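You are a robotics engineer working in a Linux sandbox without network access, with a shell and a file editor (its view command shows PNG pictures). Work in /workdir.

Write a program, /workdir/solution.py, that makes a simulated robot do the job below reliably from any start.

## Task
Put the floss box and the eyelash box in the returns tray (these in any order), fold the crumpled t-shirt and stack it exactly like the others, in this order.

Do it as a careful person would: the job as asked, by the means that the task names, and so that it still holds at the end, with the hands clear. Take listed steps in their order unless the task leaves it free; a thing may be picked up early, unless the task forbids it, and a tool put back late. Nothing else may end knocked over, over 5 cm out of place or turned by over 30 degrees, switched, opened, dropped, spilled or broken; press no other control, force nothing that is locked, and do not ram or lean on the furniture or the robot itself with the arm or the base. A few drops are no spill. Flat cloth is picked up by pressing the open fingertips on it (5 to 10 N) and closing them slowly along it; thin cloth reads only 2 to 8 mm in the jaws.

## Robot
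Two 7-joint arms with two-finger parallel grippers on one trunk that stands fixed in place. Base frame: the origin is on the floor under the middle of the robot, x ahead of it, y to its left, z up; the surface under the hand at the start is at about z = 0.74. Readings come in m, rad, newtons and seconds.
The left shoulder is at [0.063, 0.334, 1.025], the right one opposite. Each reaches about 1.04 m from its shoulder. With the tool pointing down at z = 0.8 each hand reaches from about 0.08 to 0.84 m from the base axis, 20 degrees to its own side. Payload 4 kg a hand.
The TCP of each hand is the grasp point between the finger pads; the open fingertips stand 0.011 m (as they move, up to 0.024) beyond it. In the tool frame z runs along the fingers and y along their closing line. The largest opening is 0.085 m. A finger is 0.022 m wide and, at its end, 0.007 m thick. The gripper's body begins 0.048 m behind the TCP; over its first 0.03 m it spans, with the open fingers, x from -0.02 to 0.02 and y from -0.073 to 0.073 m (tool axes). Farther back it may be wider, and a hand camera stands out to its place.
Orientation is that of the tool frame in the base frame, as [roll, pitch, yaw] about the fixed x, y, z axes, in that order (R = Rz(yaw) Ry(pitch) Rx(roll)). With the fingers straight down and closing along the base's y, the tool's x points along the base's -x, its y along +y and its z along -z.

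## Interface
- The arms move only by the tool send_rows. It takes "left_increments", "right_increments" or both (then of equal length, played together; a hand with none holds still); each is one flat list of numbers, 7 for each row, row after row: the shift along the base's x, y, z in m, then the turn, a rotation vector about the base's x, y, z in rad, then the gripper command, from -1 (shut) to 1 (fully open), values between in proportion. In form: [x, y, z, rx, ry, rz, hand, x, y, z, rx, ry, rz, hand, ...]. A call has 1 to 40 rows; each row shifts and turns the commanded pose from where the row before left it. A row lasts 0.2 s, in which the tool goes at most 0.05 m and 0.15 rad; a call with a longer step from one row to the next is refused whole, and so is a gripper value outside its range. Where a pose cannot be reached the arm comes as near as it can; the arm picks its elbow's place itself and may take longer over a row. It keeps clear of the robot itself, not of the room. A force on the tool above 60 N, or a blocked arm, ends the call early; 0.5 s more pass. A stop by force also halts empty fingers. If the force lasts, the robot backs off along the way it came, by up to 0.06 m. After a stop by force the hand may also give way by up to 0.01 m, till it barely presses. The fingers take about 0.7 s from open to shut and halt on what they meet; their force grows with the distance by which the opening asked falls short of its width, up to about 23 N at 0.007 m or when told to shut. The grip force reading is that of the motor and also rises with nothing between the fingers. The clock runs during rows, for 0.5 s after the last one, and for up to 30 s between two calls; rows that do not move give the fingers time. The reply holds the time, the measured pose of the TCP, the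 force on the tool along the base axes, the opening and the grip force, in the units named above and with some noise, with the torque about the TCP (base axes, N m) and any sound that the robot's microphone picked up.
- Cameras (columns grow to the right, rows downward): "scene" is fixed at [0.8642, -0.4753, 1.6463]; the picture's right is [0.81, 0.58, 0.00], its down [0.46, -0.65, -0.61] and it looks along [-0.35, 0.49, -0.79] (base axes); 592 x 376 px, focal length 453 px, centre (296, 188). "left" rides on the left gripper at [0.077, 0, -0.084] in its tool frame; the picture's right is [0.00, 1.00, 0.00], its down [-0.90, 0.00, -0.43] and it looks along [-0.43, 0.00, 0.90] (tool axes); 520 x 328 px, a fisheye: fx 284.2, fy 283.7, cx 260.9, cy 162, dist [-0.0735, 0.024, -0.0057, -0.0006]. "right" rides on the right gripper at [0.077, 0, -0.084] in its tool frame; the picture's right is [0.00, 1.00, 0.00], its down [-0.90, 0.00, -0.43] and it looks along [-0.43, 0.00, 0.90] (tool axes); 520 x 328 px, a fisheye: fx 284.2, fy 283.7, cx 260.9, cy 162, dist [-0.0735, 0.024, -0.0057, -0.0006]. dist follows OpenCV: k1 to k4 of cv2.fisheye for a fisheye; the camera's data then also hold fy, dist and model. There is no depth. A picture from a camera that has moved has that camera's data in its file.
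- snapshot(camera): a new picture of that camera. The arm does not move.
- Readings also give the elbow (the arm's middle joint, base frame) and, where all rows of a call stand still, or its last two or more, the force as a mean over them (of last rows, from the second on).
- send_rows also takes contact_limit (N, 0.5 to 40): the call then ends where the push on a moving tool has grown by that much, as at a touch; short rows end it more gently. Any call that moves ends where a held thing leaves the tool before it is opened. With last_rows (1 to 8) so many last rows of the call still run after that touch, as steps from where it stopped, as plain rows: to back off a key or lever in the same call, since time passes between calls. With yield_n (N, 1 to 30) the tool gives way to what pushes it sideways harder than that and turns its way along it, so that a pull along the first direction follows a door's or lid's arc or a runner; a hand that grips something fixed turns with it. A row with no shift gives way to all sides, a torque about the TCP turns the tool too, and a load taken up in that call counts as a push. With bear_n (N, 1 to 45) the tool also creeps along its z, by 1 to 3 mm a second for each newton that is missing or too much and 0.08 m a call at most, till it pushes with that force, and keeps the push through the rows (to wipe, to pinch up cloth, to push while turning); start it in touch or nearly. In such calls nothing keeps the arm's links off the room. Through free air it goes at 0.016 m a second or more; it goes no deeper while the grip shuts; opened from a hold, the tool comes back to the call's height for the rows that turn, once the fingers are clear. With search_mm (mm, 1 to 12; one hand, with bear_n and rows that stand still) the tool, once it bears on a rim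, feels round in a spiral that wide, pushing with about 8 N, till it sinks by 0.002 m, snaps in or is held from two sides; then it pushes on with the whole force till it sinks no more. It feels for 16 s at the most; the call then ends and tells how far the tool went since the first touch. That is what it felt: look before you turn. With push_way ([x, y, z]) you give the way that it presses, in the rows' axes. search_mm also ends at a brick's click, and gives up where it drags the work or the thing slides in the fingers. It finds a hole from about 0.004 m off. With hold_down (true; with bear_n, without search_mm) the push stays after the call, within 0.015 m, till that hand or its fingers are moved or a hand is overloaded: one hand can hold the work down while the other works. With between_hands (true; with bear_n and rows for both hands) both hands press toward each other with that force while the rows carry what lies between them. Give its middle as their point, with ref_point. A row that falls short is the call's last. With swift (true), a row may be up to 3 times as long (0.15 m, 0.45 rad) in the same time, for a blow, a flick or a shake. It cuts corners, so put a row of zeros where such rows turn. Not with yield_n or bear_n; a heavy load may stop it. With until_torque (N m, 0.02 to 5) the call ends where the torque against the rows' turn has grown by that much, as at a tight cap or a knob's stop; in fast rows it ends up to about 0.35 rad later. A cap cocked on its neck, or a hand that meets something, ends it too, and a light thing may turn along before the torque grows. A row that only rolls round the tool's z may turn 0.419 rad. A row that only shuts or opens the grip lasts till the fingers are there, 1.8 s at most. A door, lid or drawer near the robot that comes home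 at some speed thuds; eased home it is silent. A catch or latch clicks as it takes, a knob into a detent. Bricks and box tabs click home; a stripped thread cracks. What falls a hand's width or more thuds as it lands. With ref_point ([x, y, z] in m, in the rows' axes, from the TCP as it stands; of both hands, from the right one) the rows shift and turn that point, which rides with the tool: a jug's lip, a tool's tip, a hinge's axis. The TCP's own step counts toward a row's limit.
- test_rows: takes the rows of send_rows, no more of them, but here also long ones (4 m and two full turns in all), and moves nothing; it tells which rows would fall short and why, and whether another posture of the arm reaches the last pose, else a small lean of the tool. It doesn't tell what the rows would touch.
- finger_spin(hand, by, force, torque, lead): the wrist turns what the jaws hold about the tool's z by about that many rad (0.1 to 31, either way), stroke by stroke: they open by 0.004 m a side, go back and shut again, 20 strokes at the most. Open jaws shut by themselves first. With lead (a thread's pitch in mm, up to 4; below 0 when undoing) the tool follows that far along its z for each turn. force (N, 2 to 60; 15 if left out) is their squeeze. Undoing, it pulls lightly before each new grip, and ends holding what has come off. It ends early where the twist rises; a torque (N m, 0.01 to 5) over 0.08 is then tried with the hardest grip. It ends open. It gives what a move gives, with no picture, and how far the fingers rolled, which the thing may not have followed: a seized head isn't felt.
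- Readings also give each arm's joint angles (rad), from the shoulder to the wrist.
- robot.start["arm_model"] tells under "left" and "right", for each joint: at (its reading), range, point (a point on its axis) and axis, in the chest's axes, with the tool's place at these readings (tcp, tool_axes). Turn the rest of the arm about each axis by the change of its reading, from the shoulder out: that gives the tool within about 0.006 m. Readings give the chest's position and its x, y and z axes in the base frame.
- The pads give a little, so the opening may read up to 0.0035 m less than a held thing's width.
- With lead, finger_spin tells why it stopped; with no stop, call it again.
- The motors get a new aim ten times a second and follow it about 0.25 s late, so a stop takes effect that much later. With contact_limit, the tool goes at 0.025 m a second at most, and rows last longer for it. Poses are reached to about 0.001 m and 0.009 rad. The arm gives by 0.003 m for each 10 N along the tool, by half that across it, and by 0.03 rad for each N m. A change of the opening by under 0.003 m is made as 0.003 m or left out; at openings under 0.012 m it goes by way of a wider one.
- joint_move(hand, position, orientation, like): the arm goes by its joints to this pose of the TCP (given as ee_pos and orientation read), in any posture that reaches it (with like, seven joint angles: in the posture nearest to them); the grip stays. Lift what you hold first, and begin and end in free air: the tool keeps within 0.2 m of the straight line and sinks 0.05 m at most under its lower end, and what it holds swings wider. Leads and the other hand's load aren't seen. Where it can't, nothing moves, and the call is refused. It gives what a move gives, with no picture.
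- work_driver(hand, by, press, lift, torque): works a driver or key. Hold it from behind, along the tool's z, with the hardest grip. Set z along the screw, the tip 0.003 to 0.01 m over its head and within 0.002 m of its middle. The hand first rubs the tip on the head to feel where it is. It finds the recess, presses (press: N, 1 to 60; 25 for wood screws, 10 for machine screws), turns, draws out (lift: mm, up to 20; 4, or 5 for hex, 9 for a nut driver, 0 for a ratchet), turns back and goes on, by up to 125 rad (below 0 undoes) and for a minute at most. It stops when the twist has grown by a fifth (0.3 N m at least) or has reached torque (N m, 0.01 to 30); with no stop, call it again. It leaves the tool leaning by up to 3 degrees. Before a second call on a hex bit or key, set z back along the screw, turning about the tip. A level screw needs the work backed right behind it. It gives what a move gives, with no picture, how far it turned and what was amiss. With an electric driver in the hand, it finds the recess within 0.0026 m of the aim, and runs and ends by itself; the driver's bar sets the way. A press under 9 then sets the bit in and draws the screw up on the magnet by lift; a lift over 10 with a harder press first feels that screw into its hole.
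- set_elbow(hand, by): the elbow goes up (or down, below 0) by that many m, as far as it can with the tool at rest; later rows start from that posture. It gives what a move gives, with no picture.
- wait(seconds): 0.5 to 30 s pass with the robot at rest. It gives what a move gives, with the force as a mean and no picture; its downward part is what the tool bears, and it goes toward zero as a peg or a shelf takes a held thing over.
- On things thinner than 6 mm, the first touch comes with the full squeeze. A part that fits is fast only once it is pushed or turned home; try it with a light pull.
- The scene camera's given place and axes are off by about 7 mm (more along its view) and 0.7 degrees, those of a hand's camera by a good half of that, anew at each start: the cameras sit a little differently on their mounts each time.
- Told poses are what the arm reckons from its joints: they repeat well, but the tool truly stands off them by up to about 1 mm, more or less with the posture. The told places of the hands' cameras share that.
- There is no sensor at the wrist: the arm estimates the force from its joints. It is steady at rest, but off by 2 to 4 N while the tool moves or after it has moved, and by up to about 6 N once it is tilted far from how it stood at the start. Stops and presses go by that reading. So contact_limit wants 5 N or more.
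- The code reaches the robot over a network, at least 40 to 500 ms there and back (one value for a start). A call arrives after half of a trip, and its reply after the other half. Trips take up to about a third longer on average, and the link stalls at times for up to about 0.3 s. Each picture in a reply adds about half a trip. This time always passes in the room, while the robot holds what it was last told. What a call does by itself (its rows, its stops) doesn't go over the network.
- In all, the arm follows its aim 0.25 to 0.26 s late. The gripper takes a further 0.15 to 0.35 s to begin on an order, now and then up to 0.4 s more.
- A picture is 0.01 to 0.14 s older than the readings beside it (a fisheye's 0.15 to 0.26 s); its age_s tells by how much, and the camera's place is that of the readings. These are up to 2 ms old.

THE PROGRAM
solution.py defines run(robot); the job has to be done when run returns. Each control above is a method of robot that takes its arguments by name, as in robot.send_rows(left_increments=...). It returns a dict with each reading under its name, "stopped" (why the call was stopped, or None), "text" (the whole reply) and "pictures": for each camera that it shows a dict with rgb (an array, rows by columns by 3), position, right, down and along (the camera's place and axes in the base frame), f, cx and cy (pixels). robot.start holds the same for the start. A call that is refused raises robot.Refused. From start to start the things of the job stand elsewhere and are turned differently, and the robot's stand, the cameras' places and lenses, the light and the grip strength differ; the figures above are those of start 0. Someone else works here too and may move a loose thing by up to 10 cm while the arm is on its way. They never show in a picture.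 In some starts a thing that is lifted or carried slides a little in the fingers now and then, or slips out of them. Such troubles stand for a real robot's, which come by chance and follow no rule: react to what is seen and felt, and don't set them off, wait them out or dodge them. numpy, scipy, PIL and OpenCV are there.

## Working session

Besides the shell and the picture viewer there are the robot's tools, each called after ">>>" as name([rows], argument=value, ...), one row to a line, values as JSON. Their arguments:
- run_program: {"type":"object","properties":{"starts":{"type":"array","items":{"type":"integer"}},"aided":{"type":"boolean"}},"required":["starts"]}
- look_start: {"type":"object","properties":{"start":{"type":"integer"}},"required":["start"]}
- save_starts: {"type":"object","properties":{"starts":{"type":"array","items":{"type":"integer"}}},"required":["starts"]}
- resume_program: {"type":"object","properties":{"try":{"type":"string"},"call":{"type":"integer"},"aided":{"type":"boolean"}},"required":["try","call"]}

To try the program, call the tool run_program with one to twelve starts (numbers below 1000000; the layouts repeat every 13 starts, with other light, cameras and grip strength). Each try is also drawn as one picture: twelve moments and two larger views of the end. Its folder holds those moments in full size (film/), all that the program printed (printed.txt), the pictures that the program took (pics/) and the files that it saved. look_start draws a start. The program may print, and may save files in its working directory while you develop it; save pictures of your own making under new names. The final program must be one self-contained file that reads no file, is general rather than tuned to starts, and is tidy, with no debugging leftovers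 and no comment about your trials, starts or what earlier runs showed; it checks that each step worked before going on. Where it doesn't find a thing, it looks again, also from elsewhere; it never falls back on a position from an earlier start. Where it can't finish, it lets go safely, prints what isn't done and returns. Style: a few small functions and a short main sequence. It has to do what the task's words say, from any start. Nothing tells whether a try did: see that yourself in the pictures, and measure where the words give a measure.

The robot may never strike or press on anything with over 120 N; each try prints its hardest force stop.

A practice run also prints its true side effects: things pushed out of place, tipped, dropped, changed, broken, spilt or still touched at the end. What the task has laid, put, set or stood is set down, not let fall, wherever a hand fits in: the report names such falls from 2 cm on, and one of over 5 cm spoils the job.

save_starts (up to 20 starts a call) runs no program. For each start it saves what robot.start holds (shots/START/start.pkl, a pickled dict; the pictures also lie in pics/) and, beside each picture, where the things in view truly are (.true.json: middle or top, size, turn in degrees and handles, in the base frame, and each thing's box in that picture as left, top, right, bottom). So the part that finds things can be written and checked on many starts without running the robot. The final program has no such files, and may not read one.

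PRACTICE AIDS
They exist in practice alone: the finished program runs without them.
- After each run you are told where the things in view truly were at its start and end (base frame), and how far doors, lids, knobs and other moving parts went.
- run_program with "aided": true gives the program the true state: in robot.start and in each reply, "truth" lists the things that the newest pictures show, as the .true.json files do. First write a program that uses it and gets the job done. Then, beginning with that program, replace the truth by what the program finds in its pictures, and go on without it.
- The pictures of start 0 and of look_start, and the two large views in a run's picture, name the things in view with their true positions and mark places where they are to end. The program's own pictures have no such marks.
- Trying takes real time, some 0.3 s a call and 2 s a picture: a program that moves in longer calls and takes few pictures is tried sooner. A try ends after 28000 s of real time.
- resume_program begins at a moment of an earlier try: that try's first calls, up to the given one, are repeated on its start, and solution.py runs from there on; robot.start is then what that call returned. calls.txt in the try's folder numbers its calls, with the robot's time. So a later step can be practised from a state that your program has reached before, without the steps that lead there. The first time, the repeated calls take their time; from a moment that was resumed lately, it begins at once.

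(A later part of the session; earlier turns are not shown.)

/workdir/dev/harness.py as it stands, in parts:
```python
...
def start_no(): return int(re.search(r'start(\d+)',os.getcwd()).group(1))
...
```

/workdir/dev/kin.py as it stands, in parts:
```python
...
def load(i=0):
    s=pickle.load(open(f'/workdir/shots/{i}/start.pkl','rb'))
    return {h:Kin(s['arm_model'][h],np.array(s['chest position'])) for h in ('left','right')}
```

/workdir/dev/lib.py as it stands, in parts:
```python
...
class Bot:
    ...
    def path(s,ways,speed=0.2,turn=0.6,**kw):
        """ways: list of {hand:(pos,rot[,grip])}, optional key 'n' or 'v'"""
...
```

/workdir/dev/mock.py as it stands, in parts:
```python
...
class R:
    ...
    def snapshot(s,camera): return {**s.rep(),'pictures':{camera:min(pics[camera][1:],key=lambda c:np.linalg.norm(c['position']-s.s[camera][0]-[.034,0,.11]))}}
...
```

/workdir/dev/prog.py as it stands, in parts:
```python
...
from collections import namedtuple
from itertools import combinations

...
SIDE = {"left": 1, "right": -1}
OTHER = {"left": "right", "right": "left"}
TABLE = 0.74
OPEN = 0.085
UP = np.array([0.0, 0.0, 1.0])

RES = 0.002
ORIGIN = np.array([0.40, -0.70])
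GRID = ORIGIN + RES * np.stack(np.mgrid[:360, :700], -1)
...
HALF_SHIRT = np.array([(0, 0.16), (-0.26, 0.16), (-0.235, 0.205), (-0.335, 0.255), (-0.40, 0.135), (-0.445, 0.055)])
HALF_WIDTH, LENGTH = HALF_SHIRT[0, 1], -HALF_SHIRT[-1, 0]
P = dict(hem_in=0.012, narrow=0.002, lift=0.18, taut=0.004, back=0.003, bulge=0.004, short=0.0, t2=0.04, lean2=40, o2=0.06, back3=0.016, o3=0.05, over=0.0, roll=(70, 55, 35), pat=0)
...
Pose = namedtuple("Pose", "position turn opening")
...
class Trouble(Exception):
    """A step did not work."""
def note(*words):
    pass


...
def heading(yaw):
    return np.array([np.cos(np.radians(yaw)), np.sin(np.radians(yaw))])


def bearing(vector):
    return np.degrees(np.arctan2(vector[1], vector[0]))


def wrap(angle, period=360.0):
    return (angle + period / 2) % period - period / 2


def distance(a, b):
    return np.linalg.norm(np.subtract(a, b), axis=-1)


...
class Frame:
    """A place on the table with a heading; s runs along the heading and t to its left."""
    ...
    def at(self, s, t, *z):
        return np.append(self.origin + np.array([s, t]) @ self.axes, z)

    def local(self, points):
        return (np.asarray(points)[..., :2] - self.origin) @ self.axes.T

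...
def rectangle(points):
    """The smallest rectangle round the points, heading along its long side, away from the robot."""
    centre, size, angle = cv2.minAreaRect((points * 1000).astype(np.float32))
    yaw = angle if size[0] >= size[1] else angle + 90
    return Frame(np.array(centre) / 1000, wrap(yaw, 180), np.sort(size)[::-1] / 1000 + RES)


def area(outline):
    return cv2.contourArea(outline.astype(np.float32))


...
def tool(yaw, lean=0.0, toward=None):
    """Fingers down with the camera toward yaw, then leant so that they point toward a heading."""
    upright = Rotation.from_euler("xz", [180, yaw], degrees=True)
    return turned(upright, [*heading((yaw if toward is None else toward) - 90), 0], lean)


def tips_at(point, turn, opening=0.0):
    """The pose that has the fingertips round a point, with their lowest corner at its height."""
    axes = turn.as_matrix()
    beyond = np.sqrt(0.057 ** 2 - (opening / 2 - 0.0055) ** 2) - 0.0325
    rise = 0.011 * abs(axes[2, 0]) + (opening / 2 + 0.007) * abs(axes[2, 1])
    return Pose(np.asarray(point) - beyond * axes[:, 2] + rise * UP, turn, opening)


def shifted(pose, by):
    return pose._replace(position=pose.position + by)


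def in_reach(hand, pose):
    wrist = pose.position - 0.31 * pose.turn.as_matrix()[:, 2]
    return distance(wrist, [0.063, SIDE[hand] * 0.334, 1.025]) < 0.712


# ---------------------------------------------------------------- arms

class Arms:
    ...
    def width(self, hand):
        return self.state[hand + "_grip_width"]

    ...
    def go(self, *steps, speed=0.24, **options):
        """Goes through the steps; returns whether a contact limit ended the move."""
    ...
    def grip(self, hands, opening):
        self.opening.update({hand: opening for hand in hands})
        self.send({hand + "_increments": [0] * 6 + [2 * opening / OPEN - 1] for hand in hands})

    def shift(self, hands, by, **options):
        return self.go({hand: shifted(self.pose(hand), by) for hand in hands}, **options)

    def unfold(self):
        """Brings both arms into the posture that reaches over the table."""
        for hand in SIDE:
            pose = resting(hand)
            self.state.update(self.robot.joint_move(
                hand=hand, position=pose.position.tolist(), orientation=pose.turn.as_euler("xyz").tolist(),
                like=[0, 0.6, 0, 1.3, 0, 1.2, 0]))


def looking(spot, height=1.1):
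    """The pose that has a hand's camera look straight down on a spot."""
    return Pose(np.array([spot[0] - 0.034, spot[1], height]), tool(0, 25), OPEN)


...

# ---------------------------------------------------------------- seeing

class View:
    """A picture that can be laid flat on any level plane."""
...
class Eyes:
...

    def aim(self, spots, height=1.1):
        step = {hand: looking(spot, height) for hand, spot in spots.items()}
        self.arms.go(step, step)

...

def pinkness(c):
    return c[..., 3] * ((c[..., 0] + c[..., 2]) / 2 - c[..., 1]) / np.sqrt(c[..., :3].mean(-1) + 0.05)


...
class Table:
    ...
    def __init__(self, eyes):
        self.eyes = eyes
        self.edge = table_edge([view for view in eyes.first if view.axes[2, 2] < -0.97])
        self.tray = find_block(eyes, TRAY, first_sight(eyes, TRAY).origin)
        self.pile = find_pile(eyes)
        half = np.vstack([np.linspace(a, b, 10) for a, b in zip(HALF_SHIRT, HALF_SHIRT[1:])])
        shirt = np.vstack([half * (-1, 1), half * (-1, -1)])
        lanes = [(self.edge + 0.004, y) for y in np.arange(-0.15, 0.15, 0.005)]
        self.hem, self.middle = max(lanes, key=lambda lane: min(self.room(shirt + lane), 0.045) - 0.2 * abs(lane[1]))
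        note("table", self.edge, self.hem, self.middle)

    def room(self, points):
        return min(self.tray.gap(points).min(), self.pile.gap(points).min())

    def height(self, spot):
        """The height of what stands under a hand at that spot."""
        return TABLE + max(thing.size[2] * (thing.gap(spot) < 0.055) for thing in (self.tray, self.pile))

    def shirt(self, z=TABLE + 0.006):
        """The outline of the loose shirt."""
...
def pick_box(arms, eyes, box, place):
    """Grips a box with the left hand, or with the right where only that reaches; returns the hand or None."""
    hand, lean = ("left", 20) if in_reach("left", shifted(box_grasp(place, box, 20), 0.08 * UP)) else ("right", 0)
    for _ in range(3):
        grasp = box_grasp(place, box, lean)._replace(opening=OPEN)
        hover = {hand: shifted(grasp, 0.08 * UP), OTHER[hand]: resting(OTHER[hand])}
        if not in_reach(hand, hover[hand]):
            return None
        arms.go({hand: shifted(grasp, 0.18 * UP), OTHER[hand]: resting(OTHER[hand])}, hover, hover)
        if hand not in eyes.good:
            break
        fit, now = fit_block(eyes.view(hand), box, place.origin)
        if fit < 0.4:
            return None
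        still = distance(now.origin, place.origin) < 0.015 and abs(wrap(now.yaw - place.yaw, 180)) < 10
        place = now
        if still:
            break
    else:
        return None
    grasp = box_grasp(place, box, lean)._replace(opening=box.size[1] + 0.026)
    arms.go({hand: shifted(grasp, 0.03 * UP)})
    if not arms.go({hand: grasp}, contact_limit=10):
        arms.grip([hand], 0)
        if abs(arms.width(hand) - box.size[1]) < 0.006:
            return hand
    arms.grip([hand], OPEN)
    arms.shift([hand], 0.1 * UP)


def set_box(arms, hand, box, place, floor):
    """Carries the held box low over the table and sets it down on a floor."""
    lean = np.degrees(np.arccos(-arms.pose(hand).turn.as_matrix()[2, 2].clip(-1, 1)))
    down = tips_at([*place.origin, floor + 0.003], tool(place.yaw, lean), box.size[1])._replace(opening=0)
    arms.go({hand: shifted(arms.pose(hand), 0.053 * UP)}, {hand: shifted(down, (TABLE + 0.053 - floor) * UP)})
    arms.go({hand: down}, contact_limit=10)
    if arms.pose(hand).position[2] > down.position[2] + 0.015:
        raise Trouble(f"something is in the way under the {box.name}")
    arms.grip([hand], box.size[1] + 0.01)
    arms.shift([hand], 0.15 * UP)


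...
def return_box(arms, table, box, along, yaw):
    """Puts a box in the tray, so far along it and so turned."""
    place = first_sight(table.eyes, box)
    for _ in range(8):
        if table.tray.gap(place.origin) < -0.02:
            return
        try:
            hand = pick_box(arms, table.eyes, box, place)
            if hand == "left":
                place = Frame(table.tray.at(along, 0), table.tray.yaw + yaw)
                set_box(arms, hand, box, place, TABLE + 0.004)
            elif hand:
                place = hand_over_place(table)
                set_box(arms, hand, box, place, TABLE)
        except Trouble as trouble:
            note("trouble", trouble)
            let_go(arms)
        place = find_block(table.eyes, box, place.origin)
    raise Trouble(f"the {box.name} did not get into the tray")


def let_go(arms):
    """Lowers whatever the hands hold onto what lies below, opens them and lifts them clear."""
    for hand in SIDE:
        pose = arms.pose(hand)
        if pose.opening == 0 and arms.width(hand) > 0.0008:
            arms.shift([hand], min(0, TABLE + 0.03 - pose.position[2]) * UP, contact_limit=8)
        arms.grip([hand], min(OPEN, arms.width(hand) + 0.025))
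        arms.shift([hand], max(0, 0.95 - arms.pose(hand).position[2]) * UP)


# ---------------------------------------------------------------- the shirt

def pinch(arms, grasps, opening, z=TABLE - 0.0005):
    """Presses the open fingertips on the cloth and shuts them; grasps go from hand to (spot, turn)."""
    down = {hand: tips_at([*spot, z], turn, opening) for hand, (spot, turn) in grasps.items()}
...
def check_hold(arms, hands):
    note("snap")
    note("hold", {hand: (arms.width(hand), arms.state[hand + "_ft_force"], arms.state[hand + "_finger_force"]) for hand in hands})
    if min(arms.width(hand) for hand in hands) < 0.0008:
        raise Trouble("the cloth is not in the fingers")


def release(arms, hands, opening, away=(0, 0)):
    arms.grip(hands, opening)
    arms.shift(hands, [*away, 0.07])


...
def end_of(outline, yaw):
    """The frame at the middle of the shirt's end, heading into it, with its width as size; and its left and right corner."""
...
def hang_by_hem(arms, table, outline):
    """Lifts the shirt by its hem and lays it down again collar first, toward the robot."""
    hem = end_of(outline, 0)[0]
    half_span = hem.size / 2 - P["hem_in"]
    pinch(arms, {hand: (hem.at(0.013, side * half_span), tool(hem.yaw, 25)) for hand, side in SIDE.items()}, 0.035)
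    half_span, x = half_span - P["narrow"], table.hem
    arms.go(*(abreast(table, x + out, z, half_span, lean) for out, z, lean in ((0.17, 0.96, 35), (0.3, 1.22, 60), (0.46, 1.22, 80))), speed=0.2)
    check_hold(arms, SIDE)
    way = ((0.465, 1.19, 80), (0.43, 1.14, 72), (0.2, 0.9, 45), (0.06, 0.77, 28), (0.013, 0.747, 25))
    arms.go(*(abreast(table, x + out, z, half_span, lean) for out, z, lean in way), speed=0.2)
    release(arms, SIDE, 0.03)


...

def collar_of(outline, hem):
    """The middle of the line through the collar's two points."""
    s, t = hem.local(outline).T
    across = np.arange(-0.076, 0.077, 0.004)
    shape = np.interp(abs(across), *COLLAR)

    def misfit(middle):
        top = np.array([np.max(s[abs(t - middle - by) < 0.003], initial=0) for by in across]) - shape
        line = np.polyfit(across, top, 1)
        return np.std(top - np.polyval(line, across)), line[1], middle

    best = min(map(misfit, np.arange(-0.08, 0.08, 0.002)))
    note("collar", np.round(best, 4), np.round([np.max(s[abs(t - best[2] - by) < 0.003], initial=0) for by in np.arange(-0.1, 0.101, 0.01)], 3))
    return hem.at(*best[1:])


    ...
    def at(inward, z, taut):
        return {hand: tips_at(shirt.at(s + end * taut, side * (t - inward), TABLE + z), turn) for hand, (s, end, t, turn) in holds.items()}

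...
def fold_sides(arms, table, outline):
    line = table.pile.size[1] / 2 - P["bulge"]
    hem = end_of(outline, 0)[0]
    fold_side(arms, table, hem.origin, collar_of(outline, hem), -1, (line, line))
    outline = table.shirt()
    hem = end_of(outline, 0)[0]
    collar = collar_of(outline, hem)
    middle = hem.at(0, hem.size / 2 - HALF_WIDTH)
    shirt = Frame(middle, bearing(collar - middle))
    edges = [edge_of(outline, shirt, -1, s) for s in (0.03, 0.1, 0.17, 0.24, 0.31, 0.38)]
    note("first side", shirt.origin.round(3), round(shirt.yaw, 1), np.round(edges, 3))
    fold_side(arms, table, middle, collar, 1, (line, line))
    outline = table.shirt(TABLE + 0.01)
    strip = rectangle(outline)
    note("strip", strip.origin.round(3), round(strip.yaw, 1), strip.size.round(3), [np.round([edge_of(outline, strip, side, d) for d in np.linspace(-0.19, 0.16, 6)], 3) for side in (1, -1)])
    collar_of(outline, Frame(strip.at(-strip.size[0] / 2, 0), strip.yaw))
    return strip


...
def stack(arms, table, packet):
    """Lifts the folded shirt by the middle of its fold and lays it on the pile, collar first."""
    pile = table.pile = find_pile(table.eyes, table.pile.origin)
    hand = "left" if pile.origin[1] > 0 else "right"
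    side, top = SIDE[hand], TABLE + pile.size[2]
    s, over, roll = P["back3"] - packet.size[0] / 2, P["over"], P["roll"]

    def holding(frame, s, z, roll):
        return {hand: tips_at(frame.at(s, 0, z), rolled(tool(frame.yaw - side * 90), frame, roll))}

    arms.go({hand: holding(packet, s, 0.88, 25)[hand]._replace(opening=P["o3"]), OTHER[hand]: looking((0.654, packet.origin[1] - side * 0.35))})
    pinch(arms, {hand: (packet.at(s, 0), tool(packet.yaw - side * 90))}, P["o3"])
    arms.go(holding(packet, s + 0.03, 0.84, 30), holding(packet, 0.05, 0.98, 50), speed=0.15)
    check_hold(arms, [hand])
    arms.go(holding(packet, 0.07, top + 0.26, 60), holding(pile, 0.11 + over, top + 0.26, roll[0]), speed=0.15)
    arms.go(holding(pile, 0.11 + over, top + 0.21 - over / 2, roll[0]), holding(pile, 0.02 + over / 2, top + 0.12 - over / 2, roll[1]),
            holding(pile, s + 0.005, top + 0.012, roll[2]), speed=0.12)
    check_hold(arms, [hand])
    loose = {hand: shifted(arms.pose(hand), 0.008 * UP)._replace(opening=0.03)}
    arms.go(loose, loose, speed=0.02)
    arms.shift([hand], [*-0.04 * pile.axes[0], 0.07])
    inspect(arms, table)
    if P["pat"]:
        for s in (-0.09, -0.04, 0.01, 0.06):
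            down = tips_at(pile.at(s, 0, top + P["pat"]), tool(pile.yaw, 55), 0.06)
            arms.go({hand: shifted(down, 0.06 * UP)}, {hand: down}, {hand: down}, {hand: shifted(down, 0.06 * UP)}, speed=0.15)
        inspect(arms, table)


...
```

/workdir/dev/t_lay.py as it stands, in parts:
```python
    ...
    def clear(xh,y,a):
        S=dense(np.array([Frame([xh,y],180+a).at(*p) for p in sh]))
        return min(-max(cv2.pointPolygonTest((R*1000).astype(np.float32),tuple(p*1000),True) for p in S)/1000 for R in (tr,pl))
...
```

View /workdir/tmp/z.png

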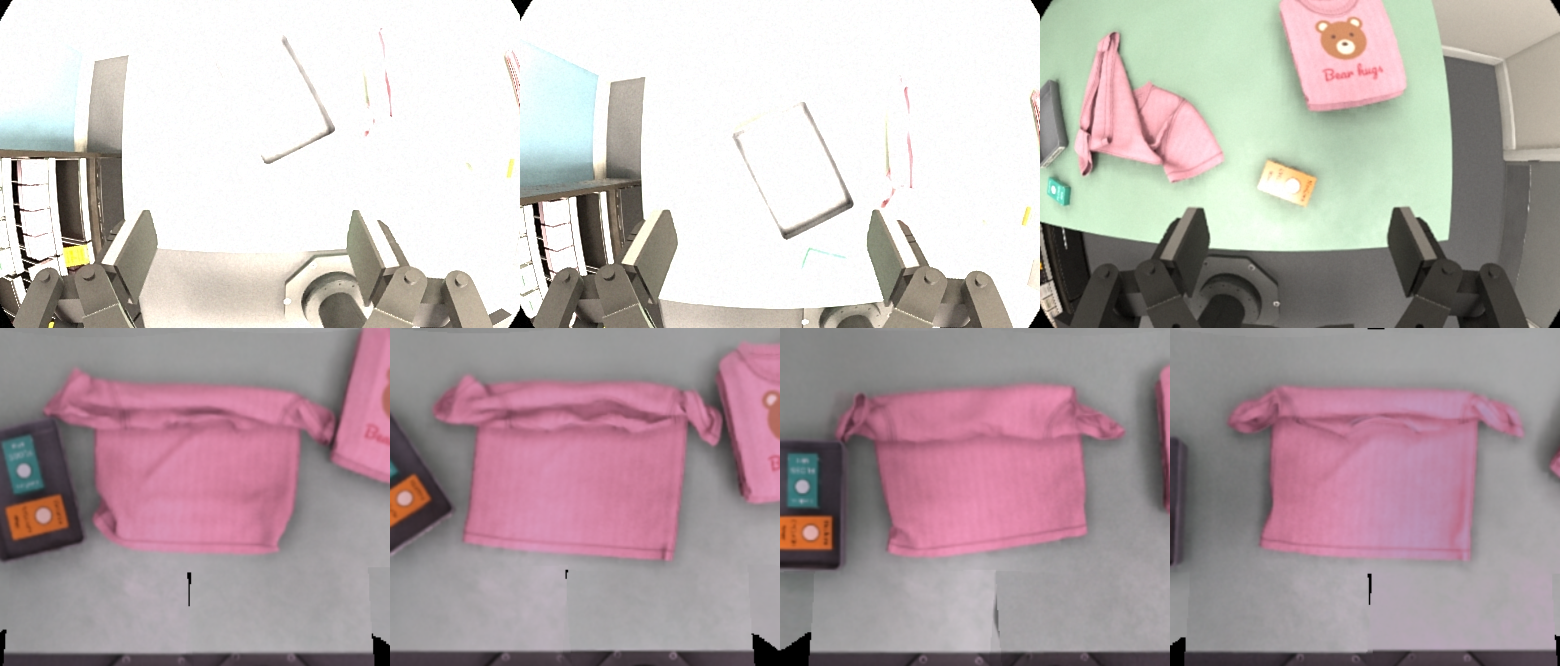

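```bash
cd /workdir; python3 - <<'E'
import re
s=open('dev/prog.py').read()
def sub(a,b,new):
    global s
    i=s.index(a); j=s.index(b,i); s=s[:i]+new+s[j:]
def rep(a,b):
    global s
    assert a in s,a
    s=s.replace(a,b)
sub('def in_reach','# ---------------------------------------------------------------- arms','''def shoulder(hand):
    return np.array([0.063, SIDE[hand] * 0.334, 1.025])


def wrist_from_shoulder(hand, pose):
    return pose.position - 0.31 * pose.turn.as_matrix()[:, 2] - shoulder(hand)


def in_reach(hand, pose):
    return np.linalg.norm(wrist_from_shoulder(hand, pose)) < REACH


def within_reach(hand, pose):
    """The pose drawn level toward the shoulder as far as the arm needs."""
    *out, up = wrist_from_shoulder(hand, pose)
    excess = max(0, np.hypot(*out) - np.sqrt(REACH ** 2 - up ** 2))
    return shifted(pose, [*-excess * heading(bearing(out)), 0])


def looking(hand, spot):
    """The pose from which a hand's camera looks down on a spot as steeply as the arm allows."""
    outward = bearing(spot - shoulder(hand)[:2])
    for turn in (tool(0, 25), tool(outward, 35), tool(outward, 45), tool(outward, 55)):
        pose = Pose(np.array([*spot, TABLE]) - turn.apply(CAMERA + 0.47 * SIGHT), turn, OPEN)
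        if in_reach(hand, pose):
            break
    return within_reach(hand, pose)


def resting(hand, clear_of=0.0):
    """The pose in which a hand waits on its own side, clear of a y where the other works."""
    return looking(hand, [0.654, SIDE[hand] * np.clip(0.33 + SIDE[hand] * clear_of, 0.33, 0.65)])


''')
rep('UP = np.array([0.0, 0.0, 1.0])\n','UP = np.array([0.0, 0.0, 1.0])\nREACH = 0.712  # from shoulder to wrist\nCAMERA, SIGHT = np.array([0.077, 0, -0.084]), np.array([-0.423, 0, 0.906])  # in the tool\'s axes\n')
sub('def looking(spot, height=1.1)','# ---------------------------------------------------------------- seeing','')
rep('''    def unfold(self):''','''    def rise(self, hands, by):
        self.go({hand: within_reach(hand, shifted(self.pose(hand), by * UP)) for hand in hands})

    def unfold(self):''')
sub('    def aim(self, spots','def pinkness','''    def aim(self, spots):
        step = {hand: looking(hand, spot) for hand, spot in spots.items()}
        for hand in set(SIDE) - set(step):
            step[hand] = resting(hand, step[OTHER[hand]].position[1])
        self.arms.go(step, step)

    def picture(self, hand):
        return self.arms.robot.snapshot(camera=hand)["pictures"][hand]

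    def view(self, hand):
        return View(self.picture(hand), self.mount[hand])

    def from_above(self, spot):
        """One view from over a spot, or from as near to it as a working camera gets."""
        hand = max(self.good, key=lambda hand: SIDE[hand] * spot[1])
        self.aim({hand: (np.clip(spot[0], 0.56, 0.8), spot[1])})
        return self.view(hand)

    def from_both_sides(self, x, y):
        if len(self.good) < 2:
            return [self.from_above((x, y + side * 0.1)) for side in SIDE.values()]
        self.aim({hand: (x, y + side * 0.14) for hand, side in SIDE.items()})
        return [self.view(hand) for hand in SIDE]


''')
# table lanes
sub('        half = np.vstack([np.linspace(a, b, 10)','    def room(self','''        self.middle = self.lane(HALF_SHIRT * (-1, 1))
        note("table", self.edge, self.edge + 0.004, self.middle)

    def lane(self, half):
        """The y at which a shape, given by its left half from the table's edge on, has the most room."""
        half = np.vstack([np.linspace(a, b, 10) for a, b in zip(half, half[1:])])
        shape = np.vstack([half, half * (1, -1)])
        return max(np.arange(-0.15, 0.15, 0.005), key=lambda y: min(self.room(shape + (self.edge, y)), 0.045) - 0.2 * abs(y))

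''')
# boxes
rep('''        arms.grip([hand], 0)
        if abs(arms.width(hand) - box.size[1]) < 0.006:
            return hand
    arms.grip([hand], OPEN)
    arms.shift([hand], 0.1 * UP)
''','''        arms.grip([hand], box.size[1] - 0.0035)
        note("box", arms.width(hand), arms.state[hand + "_finger_force"])
        if arms.width(hand) < box.size[1] + 0.004:
            return hand
    arms.grip([hand], OPEN)
    arms.rise([hand], 0.1)
''')
rep('box.size[1])._replace(opening=0)','box.size[1])._replace(opening=arms.opening[hand])')
rep('''    arms.grip([hand], box.size[1] + 0.01)
    arms.shift([hand], 0.15 * UP)''','''    note("box", arms.width(hand), arms.state[hand + "_finger_force"])
    arms.grip([hand], box.size[1] + 0.01)
    arms.rise([hand], 0.06)
    arms.rise([hand], 0.1)''')
rep('place = Frame(table.tray.at(along, 0), table.tray.yaw + yaw)','place = Frame(table.tray.at(along, 0), wrap(table.tray.yaw + yaw + 5, 180) - 5)')
rep('''        arms.go({hand: shifted(grasp, 0.18 * UP), OTHER[hand]''','''        arms.go({hand: within_reach(hand, shifted(grasp, 0.18 * UP)), OTHER[hand]''')
sub('def let_go','# ---------------------------------------------------------------- the shirt','''def let_go(arms):
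    """Lowers whatever the hands hold onto what lies below, opens them and lifts them clear."""
    holding = [hand for hand in SIDE if arms.width(hand) > arms.opening[hand] + 0.0008]
    lower = {hand: shifted(arms.pose(hand), (TABLE + 0.03 - arms.pose(hand).position[2]) * UP) for hand in holding}
    with suppress(Trouble, arms.robot.Refused):
        if holding:
            arms.go(lower, contact_limit=8)
    for hand in SIDE:
        with suppress(Trouble, arms.robot.Refused):
            arms.grip([hand], min(OPEN, arms.width(hand) + 0.025))
            arms.rise([hand], max(0, 0.95 - arms.pose(hand).position[2]))


''')
rep('from itertools','from contextlib import suppress\nfrom itertools')
sub('def release(','def collar_of','''def release(arms, hands, opening):
    arms.grip(hands, opening)
    arms.rise(hands, 0.07)


def abreast(table, middle, half_span, out, z, lean):
    """Both hands side by side, so far out from the table's edge and clear of whatever stands under them."""
    spots = {hand: np.array([table.edge + out, middle + side * half_span]) for hand, side in SIDE.items()}
    return {hand: tips_at([*spot, max(z, table.height(spot) + 0.006)], tool(0, lean)) for hand, spot in spots.items()}


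def tips_of(outline):
    """The left and right of two tips of a crumpled shirt: outstretched sleeves, or else the two nearest."""
    hull = cv2.convexHull(outline.astype(np.float32))[:, 0].astype(float)
    tips = sorted(max(combinations(hull, 3), key=lambda three: distance(three, np.roll(three, 1, 0)).sum()), key=lambda tip: -tip[1])
    if tips[0][1] - tips[2][1] > 0.41:
        return tips[0], tips[2]
    farthest = np.argmax([tip[0] for tip in tips])
    return np.delete(tips, farthest, 0)


def hang_by_tips(arms, table, outline):
    """Lifts a crumpled shirt by two tips, lets it down past the table's edge and draws it onto the table."""
    tips = tips_of(outline)
    ahead = np.clip(wrap(bearing(tips[0] - tips[1]) - 98), -40, 40)
    grasps = {}
    for hand, tip in zip(SIDE, tips):
        inward = bearing(outline[distance(outline, tip) < 0.05].mean(0) - tip)
        spot = tip + 0.012 * heading(inward)
        turns = [tool(ahead + np.clip(wrap(inward - ahead), -55, 55)), tool(0, 25), tool(0, 45)]
        grasps[hand] = (spot, next((turn for turn in turns if in_reach(hand, tips_at([*spot, 0.8], turn))), turns[-1]))
    note("tips", tips, ahead, {hand: (g[0].round(3), g[1].as_euler("xyz", True).round()) for hand, g in grasps.items()})
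    pinch(arms, grasps, 0.06, TABLE)
    hands = partial(abreast, table, table.lane(np.array([(0, HALF_WIDTH), (0.25, HALF_WIDTH)])))
    half_span = min(distance(*tips) / 2, 0.17)
    arms.go(hands(half_span, 0.15, 0.93, 10), hands(half_span, 0.1, 1.13, 20), speed=0.2)
    arms.go(hands(0.22, 0.1, 1.13, 20), contact_limit=8)
    check_hold(arms, SIDE)
    half_span = distance(*(arms.pose(hand).position for hand in SIDE)) / 2
    way = ((-0.05, 1.13, 20), (-0.05, 0.98, 20), (0.14, 0.84, 25), (0.275, 0.83, 35), (0.3, 0.75, 35))
    arms.go(*(hands(half_span, *point) for point in way), speed=0.2)
    release(arms, SIDE, 0.035)


def near_end(outline):
    """The frame at the middle of the shirt's near end, heading into the shirt, with its width as size."""
    corners = [outline[np.argmin(outline @ heading(-side * 40))] for side in SIDE.values()]
    rough = Frame(np.mean(corners, 0), bearing(corners[0] - corners[1]) - 90)
    body = rectangle(outline[rough.local(outline)[:, 0] < 0.14])
    end = Frame(body.origin, rough.yaw + wrap(body.yaw - rough.yaw, 90))
    s, t = end.local(outline).T
    sides = [np.median(t[(abs(s) < 0.05) & (side * t > 0)]) for side in SIDE.values()]
    return Frame(end.at(np.median(s[(s < 0) & (abs(t) < 0.06)]), np.mean(sides)), end.yaw, sides[0] - sides[1])


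def hem_reach(outline, hem):
    """How far to the left and to the right the near end runs straight."""
    s, t = hem.local(outline).T
    return [np.max(side * t[abs(s) < 0.012], initial=0) for side in SIDE.values()]


def hem_shows(outline):
    hem = near_end(outline)
    note("hem", hem.origin.round(3), round(hem.yaw, 1), round(hem.size, 3), np.round(hem_reach(outline, hem), 3), round(hem.local(outline)[:, 0].max(), 3), round(area(outline), 4))
    return area(outline) > 0.068 and abs(hem.size / 2 - HALF_WIDTH) < 0.02 and min(hem_reach(outline, hem)) > 0.095


def hang_by_hem(arms, table, outline):
    """Lifts the shirt by its hem and lays it down again collar first, toward the robot."""
    hem = near_end(outline)
    spans = np.array(hem_reach(outline, hem)) - P["hem_in"]
    pinch(arms, {hand: (hem.at(0.013, SIDE[hand] * span), tool(hem.yaw, 25)) for hand, span in zip(SIDE, spans)}, 0.035)
    hands = partial(abreast, table, table.middle + (spans[0] - spans[1]) / 2, spans.mean() - P["narrow"])
    arms.go(hands(0.175, 0.96, 35), hands(0.305, 1.22, 60), hands(0.465, 1.22, 80), speed=0.2)
    check_hold(arms, SIDE)
    way = ((0.47, 1.19, 80), (0.435, 1.14, 72), (0.205, 0.9, 45), (0.065, 0.77, 28), (0.017, 0.747, 25))
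    arms.go(*(hands(*point) for point in way), speed=0.2)
    release(arms, SIDE, 0.03)


def spread_shirt(arms, table):
    """Gets the shirt's body to lie flat with its hem at the robot; returns its outline."""
    for _ in range(6):
        outline = table.shirt()
        if not hem_shows(outline):
            hang_by_tips(arms, table, outline)
        elif np.ptp(outline[:, 0]) < LENGTH - 0.035:
            hang_by_hem(arms, table, outline)
        else:
            return outline
    raise Trouble("the shirt does not lie flat")


''')
rep('from itertools','from functools import partial\nfrom itertools')
s=s.replace('end_of(outline, 0)[0]','near_end(outline)')
rep('''    line = table.pile.size[1] / 2 - P["bulge"]''','''    line = table.pile.size[1] / 2 - P["bulge"]
    lines = (line, line - P["taper"])''')
s=s.replace('(line, line))','lines)')
rep('OTHER[hand]: looking((0.654, packet.origin[1] - side * 0.35))','OTHER[hand]: resting(OTHER[hand], packet.origin[1])')
rep('holding(pile, s + 0.005, top + 0.012, roll[2])','holding(pile, P["back3"] + P["land"] - pile.size[0] / 2, top + 0.012, roll[2])')
s=re.sub(r'P = dict\(.*\n','P = dict(hem_in=0.012, narrow=0.002, lift=0.18, taut=0.004, back=0.003, bulge=0.009, taper=0, short=-0.014, t2=0.035, lean2=40, o2=0.06, back3=0.016, o3=0.05, over=0.04, roll=(70, 55, 35), pat=0.012, land=0.008)\n',s)
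open('dev/prog.py','w').write(s)
E
cat > /tmp/t.py <<'E'
import sys,glob; sys.path.insert(0,'/workdir/dev')
import prog,numpy as np
from prog import *
for hand,spot in (('right',(0.654,-0.33)),('right',(0.75,0.3)),('right',(0.75,0.48)),('left',(0.8,-0.45)),('right',(0.8,-0.3)),('right',(0.77,-0.33)),('right',(0.72,-0.14)),('right',(0.69,0.0)),('left',(0.654,0.65))):
    p=looking(hand,spot); print(hand,spot,p.position.round(3),p.turn.as_euler('xyz',True).round(),np.linalg.norm(wrist_from_shoulder(hand,p)).round(3))
prog.note=lambda *a:print('   ',*a[1:],end=' ')
for d in sorted(glob.glob('/workdir/runs/033_*')):
    for k in range(3):
        try: o=np.load(f'{d}/top0{k}.npy')
        except: continue
        print(d[-7:],k,end=''); print(hem_shows(o), np.round(tips_of(o),2).tolist() if k<2 else '')
E
python3 /tmp/t.py; python3 dev/mock.py 015_start9; tail -2 tmp/log.txt
```

```text
right (0.654, -0.33) [ 0.62  -0.33   1.101] [180. -25.   0.] 0.556
right (0.75, 0.3) [0.636 0.194 1.068] [180. -45.  43.] 0.618
right (0.75, 0.48) [0.614 0.319 1.036] [180. -55.  50.] 0.63
left (0.8, -0.45) [ 0.656 -0.297  1.036] [180. -55. -47.] 0.64
right (0.8, -0.3) [ 0.766 -0.3    1.101] [180. -25.   0.] 0.675
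right (0.77, -0.33) [ 0.736 -0.33   1.101] [180. -25.   0.] 0.649
right (0.72, -0.14) [ 0.686 -0.14   1.101] [180. -25.   0.] 0.638
right (0.69, 0.0) [0.656 0.    1.101] [180. -25.   0.] 0.673
left (0.654, 0.65) [0.62  0.65  1.101] [180. -25.   0.] 0.639
_start0 0    [0.67  0.041] 1.0 0.267 [0.203 0.159] 0.282 0.0597 False [[0.63, 0.22], [0.67, -0.12]]
_start0 1    [0.647 0.075] -3.2 0.32 [0.166 0.163] 0.261 0.0897 True [[0.89, 0.29], [0.84, -0.17]]
_start0 2    [0.502 0.064] 0.7 0.314 [0.154 0.158] 0.439 0.14 True 
_start1 0    [ 0.674 -0.066] 23.0 0.223 [0.189 0.153] 0.269 0.0586 False [[0.56, 0.05], [0.77, -0.21]]
_start1 1    [0.634 0.004] 3.2 0.324 [0.162 0.165] 0.274 0.0914 True [[0.89, 0.23], [0.84, -0.22]]
_start1 2    [0.498 0.003] 1.8 0.315 [0.155 0.157] 0.439 0.1379 True 
start10 0    [ 0.678 -0.095] 12.2 0.249 [0.193 0.168] 0.286 0.0588 False [[0.61, 0.05], [0.71, -0.26]]
start10 1    [ 0.521 -0.057] -8.3 0.23 [0.107 0.152] 0.273 0.0532 False [[0.52, 0.04], [0.49, -0.2]]
start10 2    [ 0.822 -0.038] 10.6 0.253 [0.16  0.205] 0.121 0.0338 False 
start11 0    [ 0.632 -0.058] 11.2 0.244 [0.194 0.165] 0.286 0.059 False [[0.56, 0.09], [0.67, -0.22]]
start11 1    [0.641 0.02 ] 2.5 0.323 [0.162 0.163] 0.264 0.0888 True [[0.89, 0.23], [0.85, -0.21]]
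start11 2    [0.493 0.008] 0.7 0.318 [0.156 0.146] 0.438 0.1384 True 
start12 0    [ 0.584 -0.039] 7.2 0.262 [0.204 0.157] 0.287 0.0603 False [[0.53, 0.13], [0.61, -0.19]]
start12 1    [0.647 0.055] -4.0 0.312 [0.166 0.157] 0.267 0.0868 True [[0.86, 0.27], [0.87, -0.17]]
start12 2    [0.504 0.058] -1.8 0.317 [0.153 0.154] 0.436 0.1363 True 
_start2 0    [0.601 0.012] 8.1 0.26 [0.201 0.163] 0.287 0.0606 False [[0.54, 0.18], [0.63, -0.15]]
_start2 1    [0.652 0.082] -5.0 0.321 [0.166 0.158] 0.272 0.0902 True [[0.88, 0.29], [0.88, -0.13]]
_start2 2    [0.504 0.078] 0.0 0.32 [0.154 0.152] 0.432 0.1399 True 
_start3 0    [ 0.609 -0.014] -0.5 0.252 [0.186 0.164] 0.3 0.06 False [[0.6, 0.16], [0.59, -0.18]]
_start3 1    [0.654 0.066] -4.4 0.302 [0.125 0.128] 0.268 0.0837 True [[0.88, 0.29], [0.87, -0.15]]
_start5 0    [ 0.624 -0.064] 15.6 0.216 [0.186 0.153] 0.269 0.0594 False [[0.53, 0.05], [0.7, -0.22]]
_start5 1    [0.654 0.033] 0.0 0.31 [0.161 0.159] 0.258 0.0859 True [[0.88, 0.26], [0.85, -0.2]]
_start5 2    [0.504 0.029] 0.7 0.308 [0.149 0.147] 0.435 0.1356 True 
_start7 0    [0.623 0.009] 12.5 0.25 [0.184 0.165] 0.297 0.0589 False [[0.57, 0.17], [0.64, -0.15]]
_start7 1    [0.657 0.035] 5.5 0.305 [0.155 0.146] 0.257 0.0809 True [[0.89, 0.24], [0.84, -0.17]]
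_start7 2    [0.509 0.031] 2.2 0.308 [0.149 0.148] 0.437 0.1393 True 
_start8 0    [ 0.684 -0.025] 0.0 0.255 [0.191 0.169] 0.298 0.0604 False [[0.67, 0.15], [0.67, -0.19]]
_start8 1    [0.639 0.091] 0.7 0.332 [0.167 0.165] 0.275 0.0936 True [[0.88, 0.33], [0.83, -0.14]]
_start8 2    [0.502 0.084] 1.0 0.326 [0.162 0.16 ] 0.433 0.1444 True 
[48 0s] stacked [-0.106 -0.084] [0.101 0.086]
[51 0s] end real 7 None
```

```bash
cd /workdir; cat > solution.py <<'E'
import sys; sys.path.insert(0,'/workdir/dev')
import prog, harness
prog.SNAPS=True
S=[2,3,4,6,10,9,13,14,18,20,21,25]
k=S.index(harness.start_no())
A=[dict(),dict(bulge=0.013),dict(bulge=0.013,t2=0.03,lean2=45)]
B=[dict(roll=(80,70,60)),dict(o3=0.04,back3=0.008),dict(o3=0.04,back3=0.008,roll=(80,70,60)),dict(o3=0.034,back3=0.008,roll=(80,65,50),over=0.07)]
prog.P.update(A[k%3]); prog.P.update(B[k%4])
def run(robot):
    harness.go(robot,prog)
E
```

```text
(no output)
```

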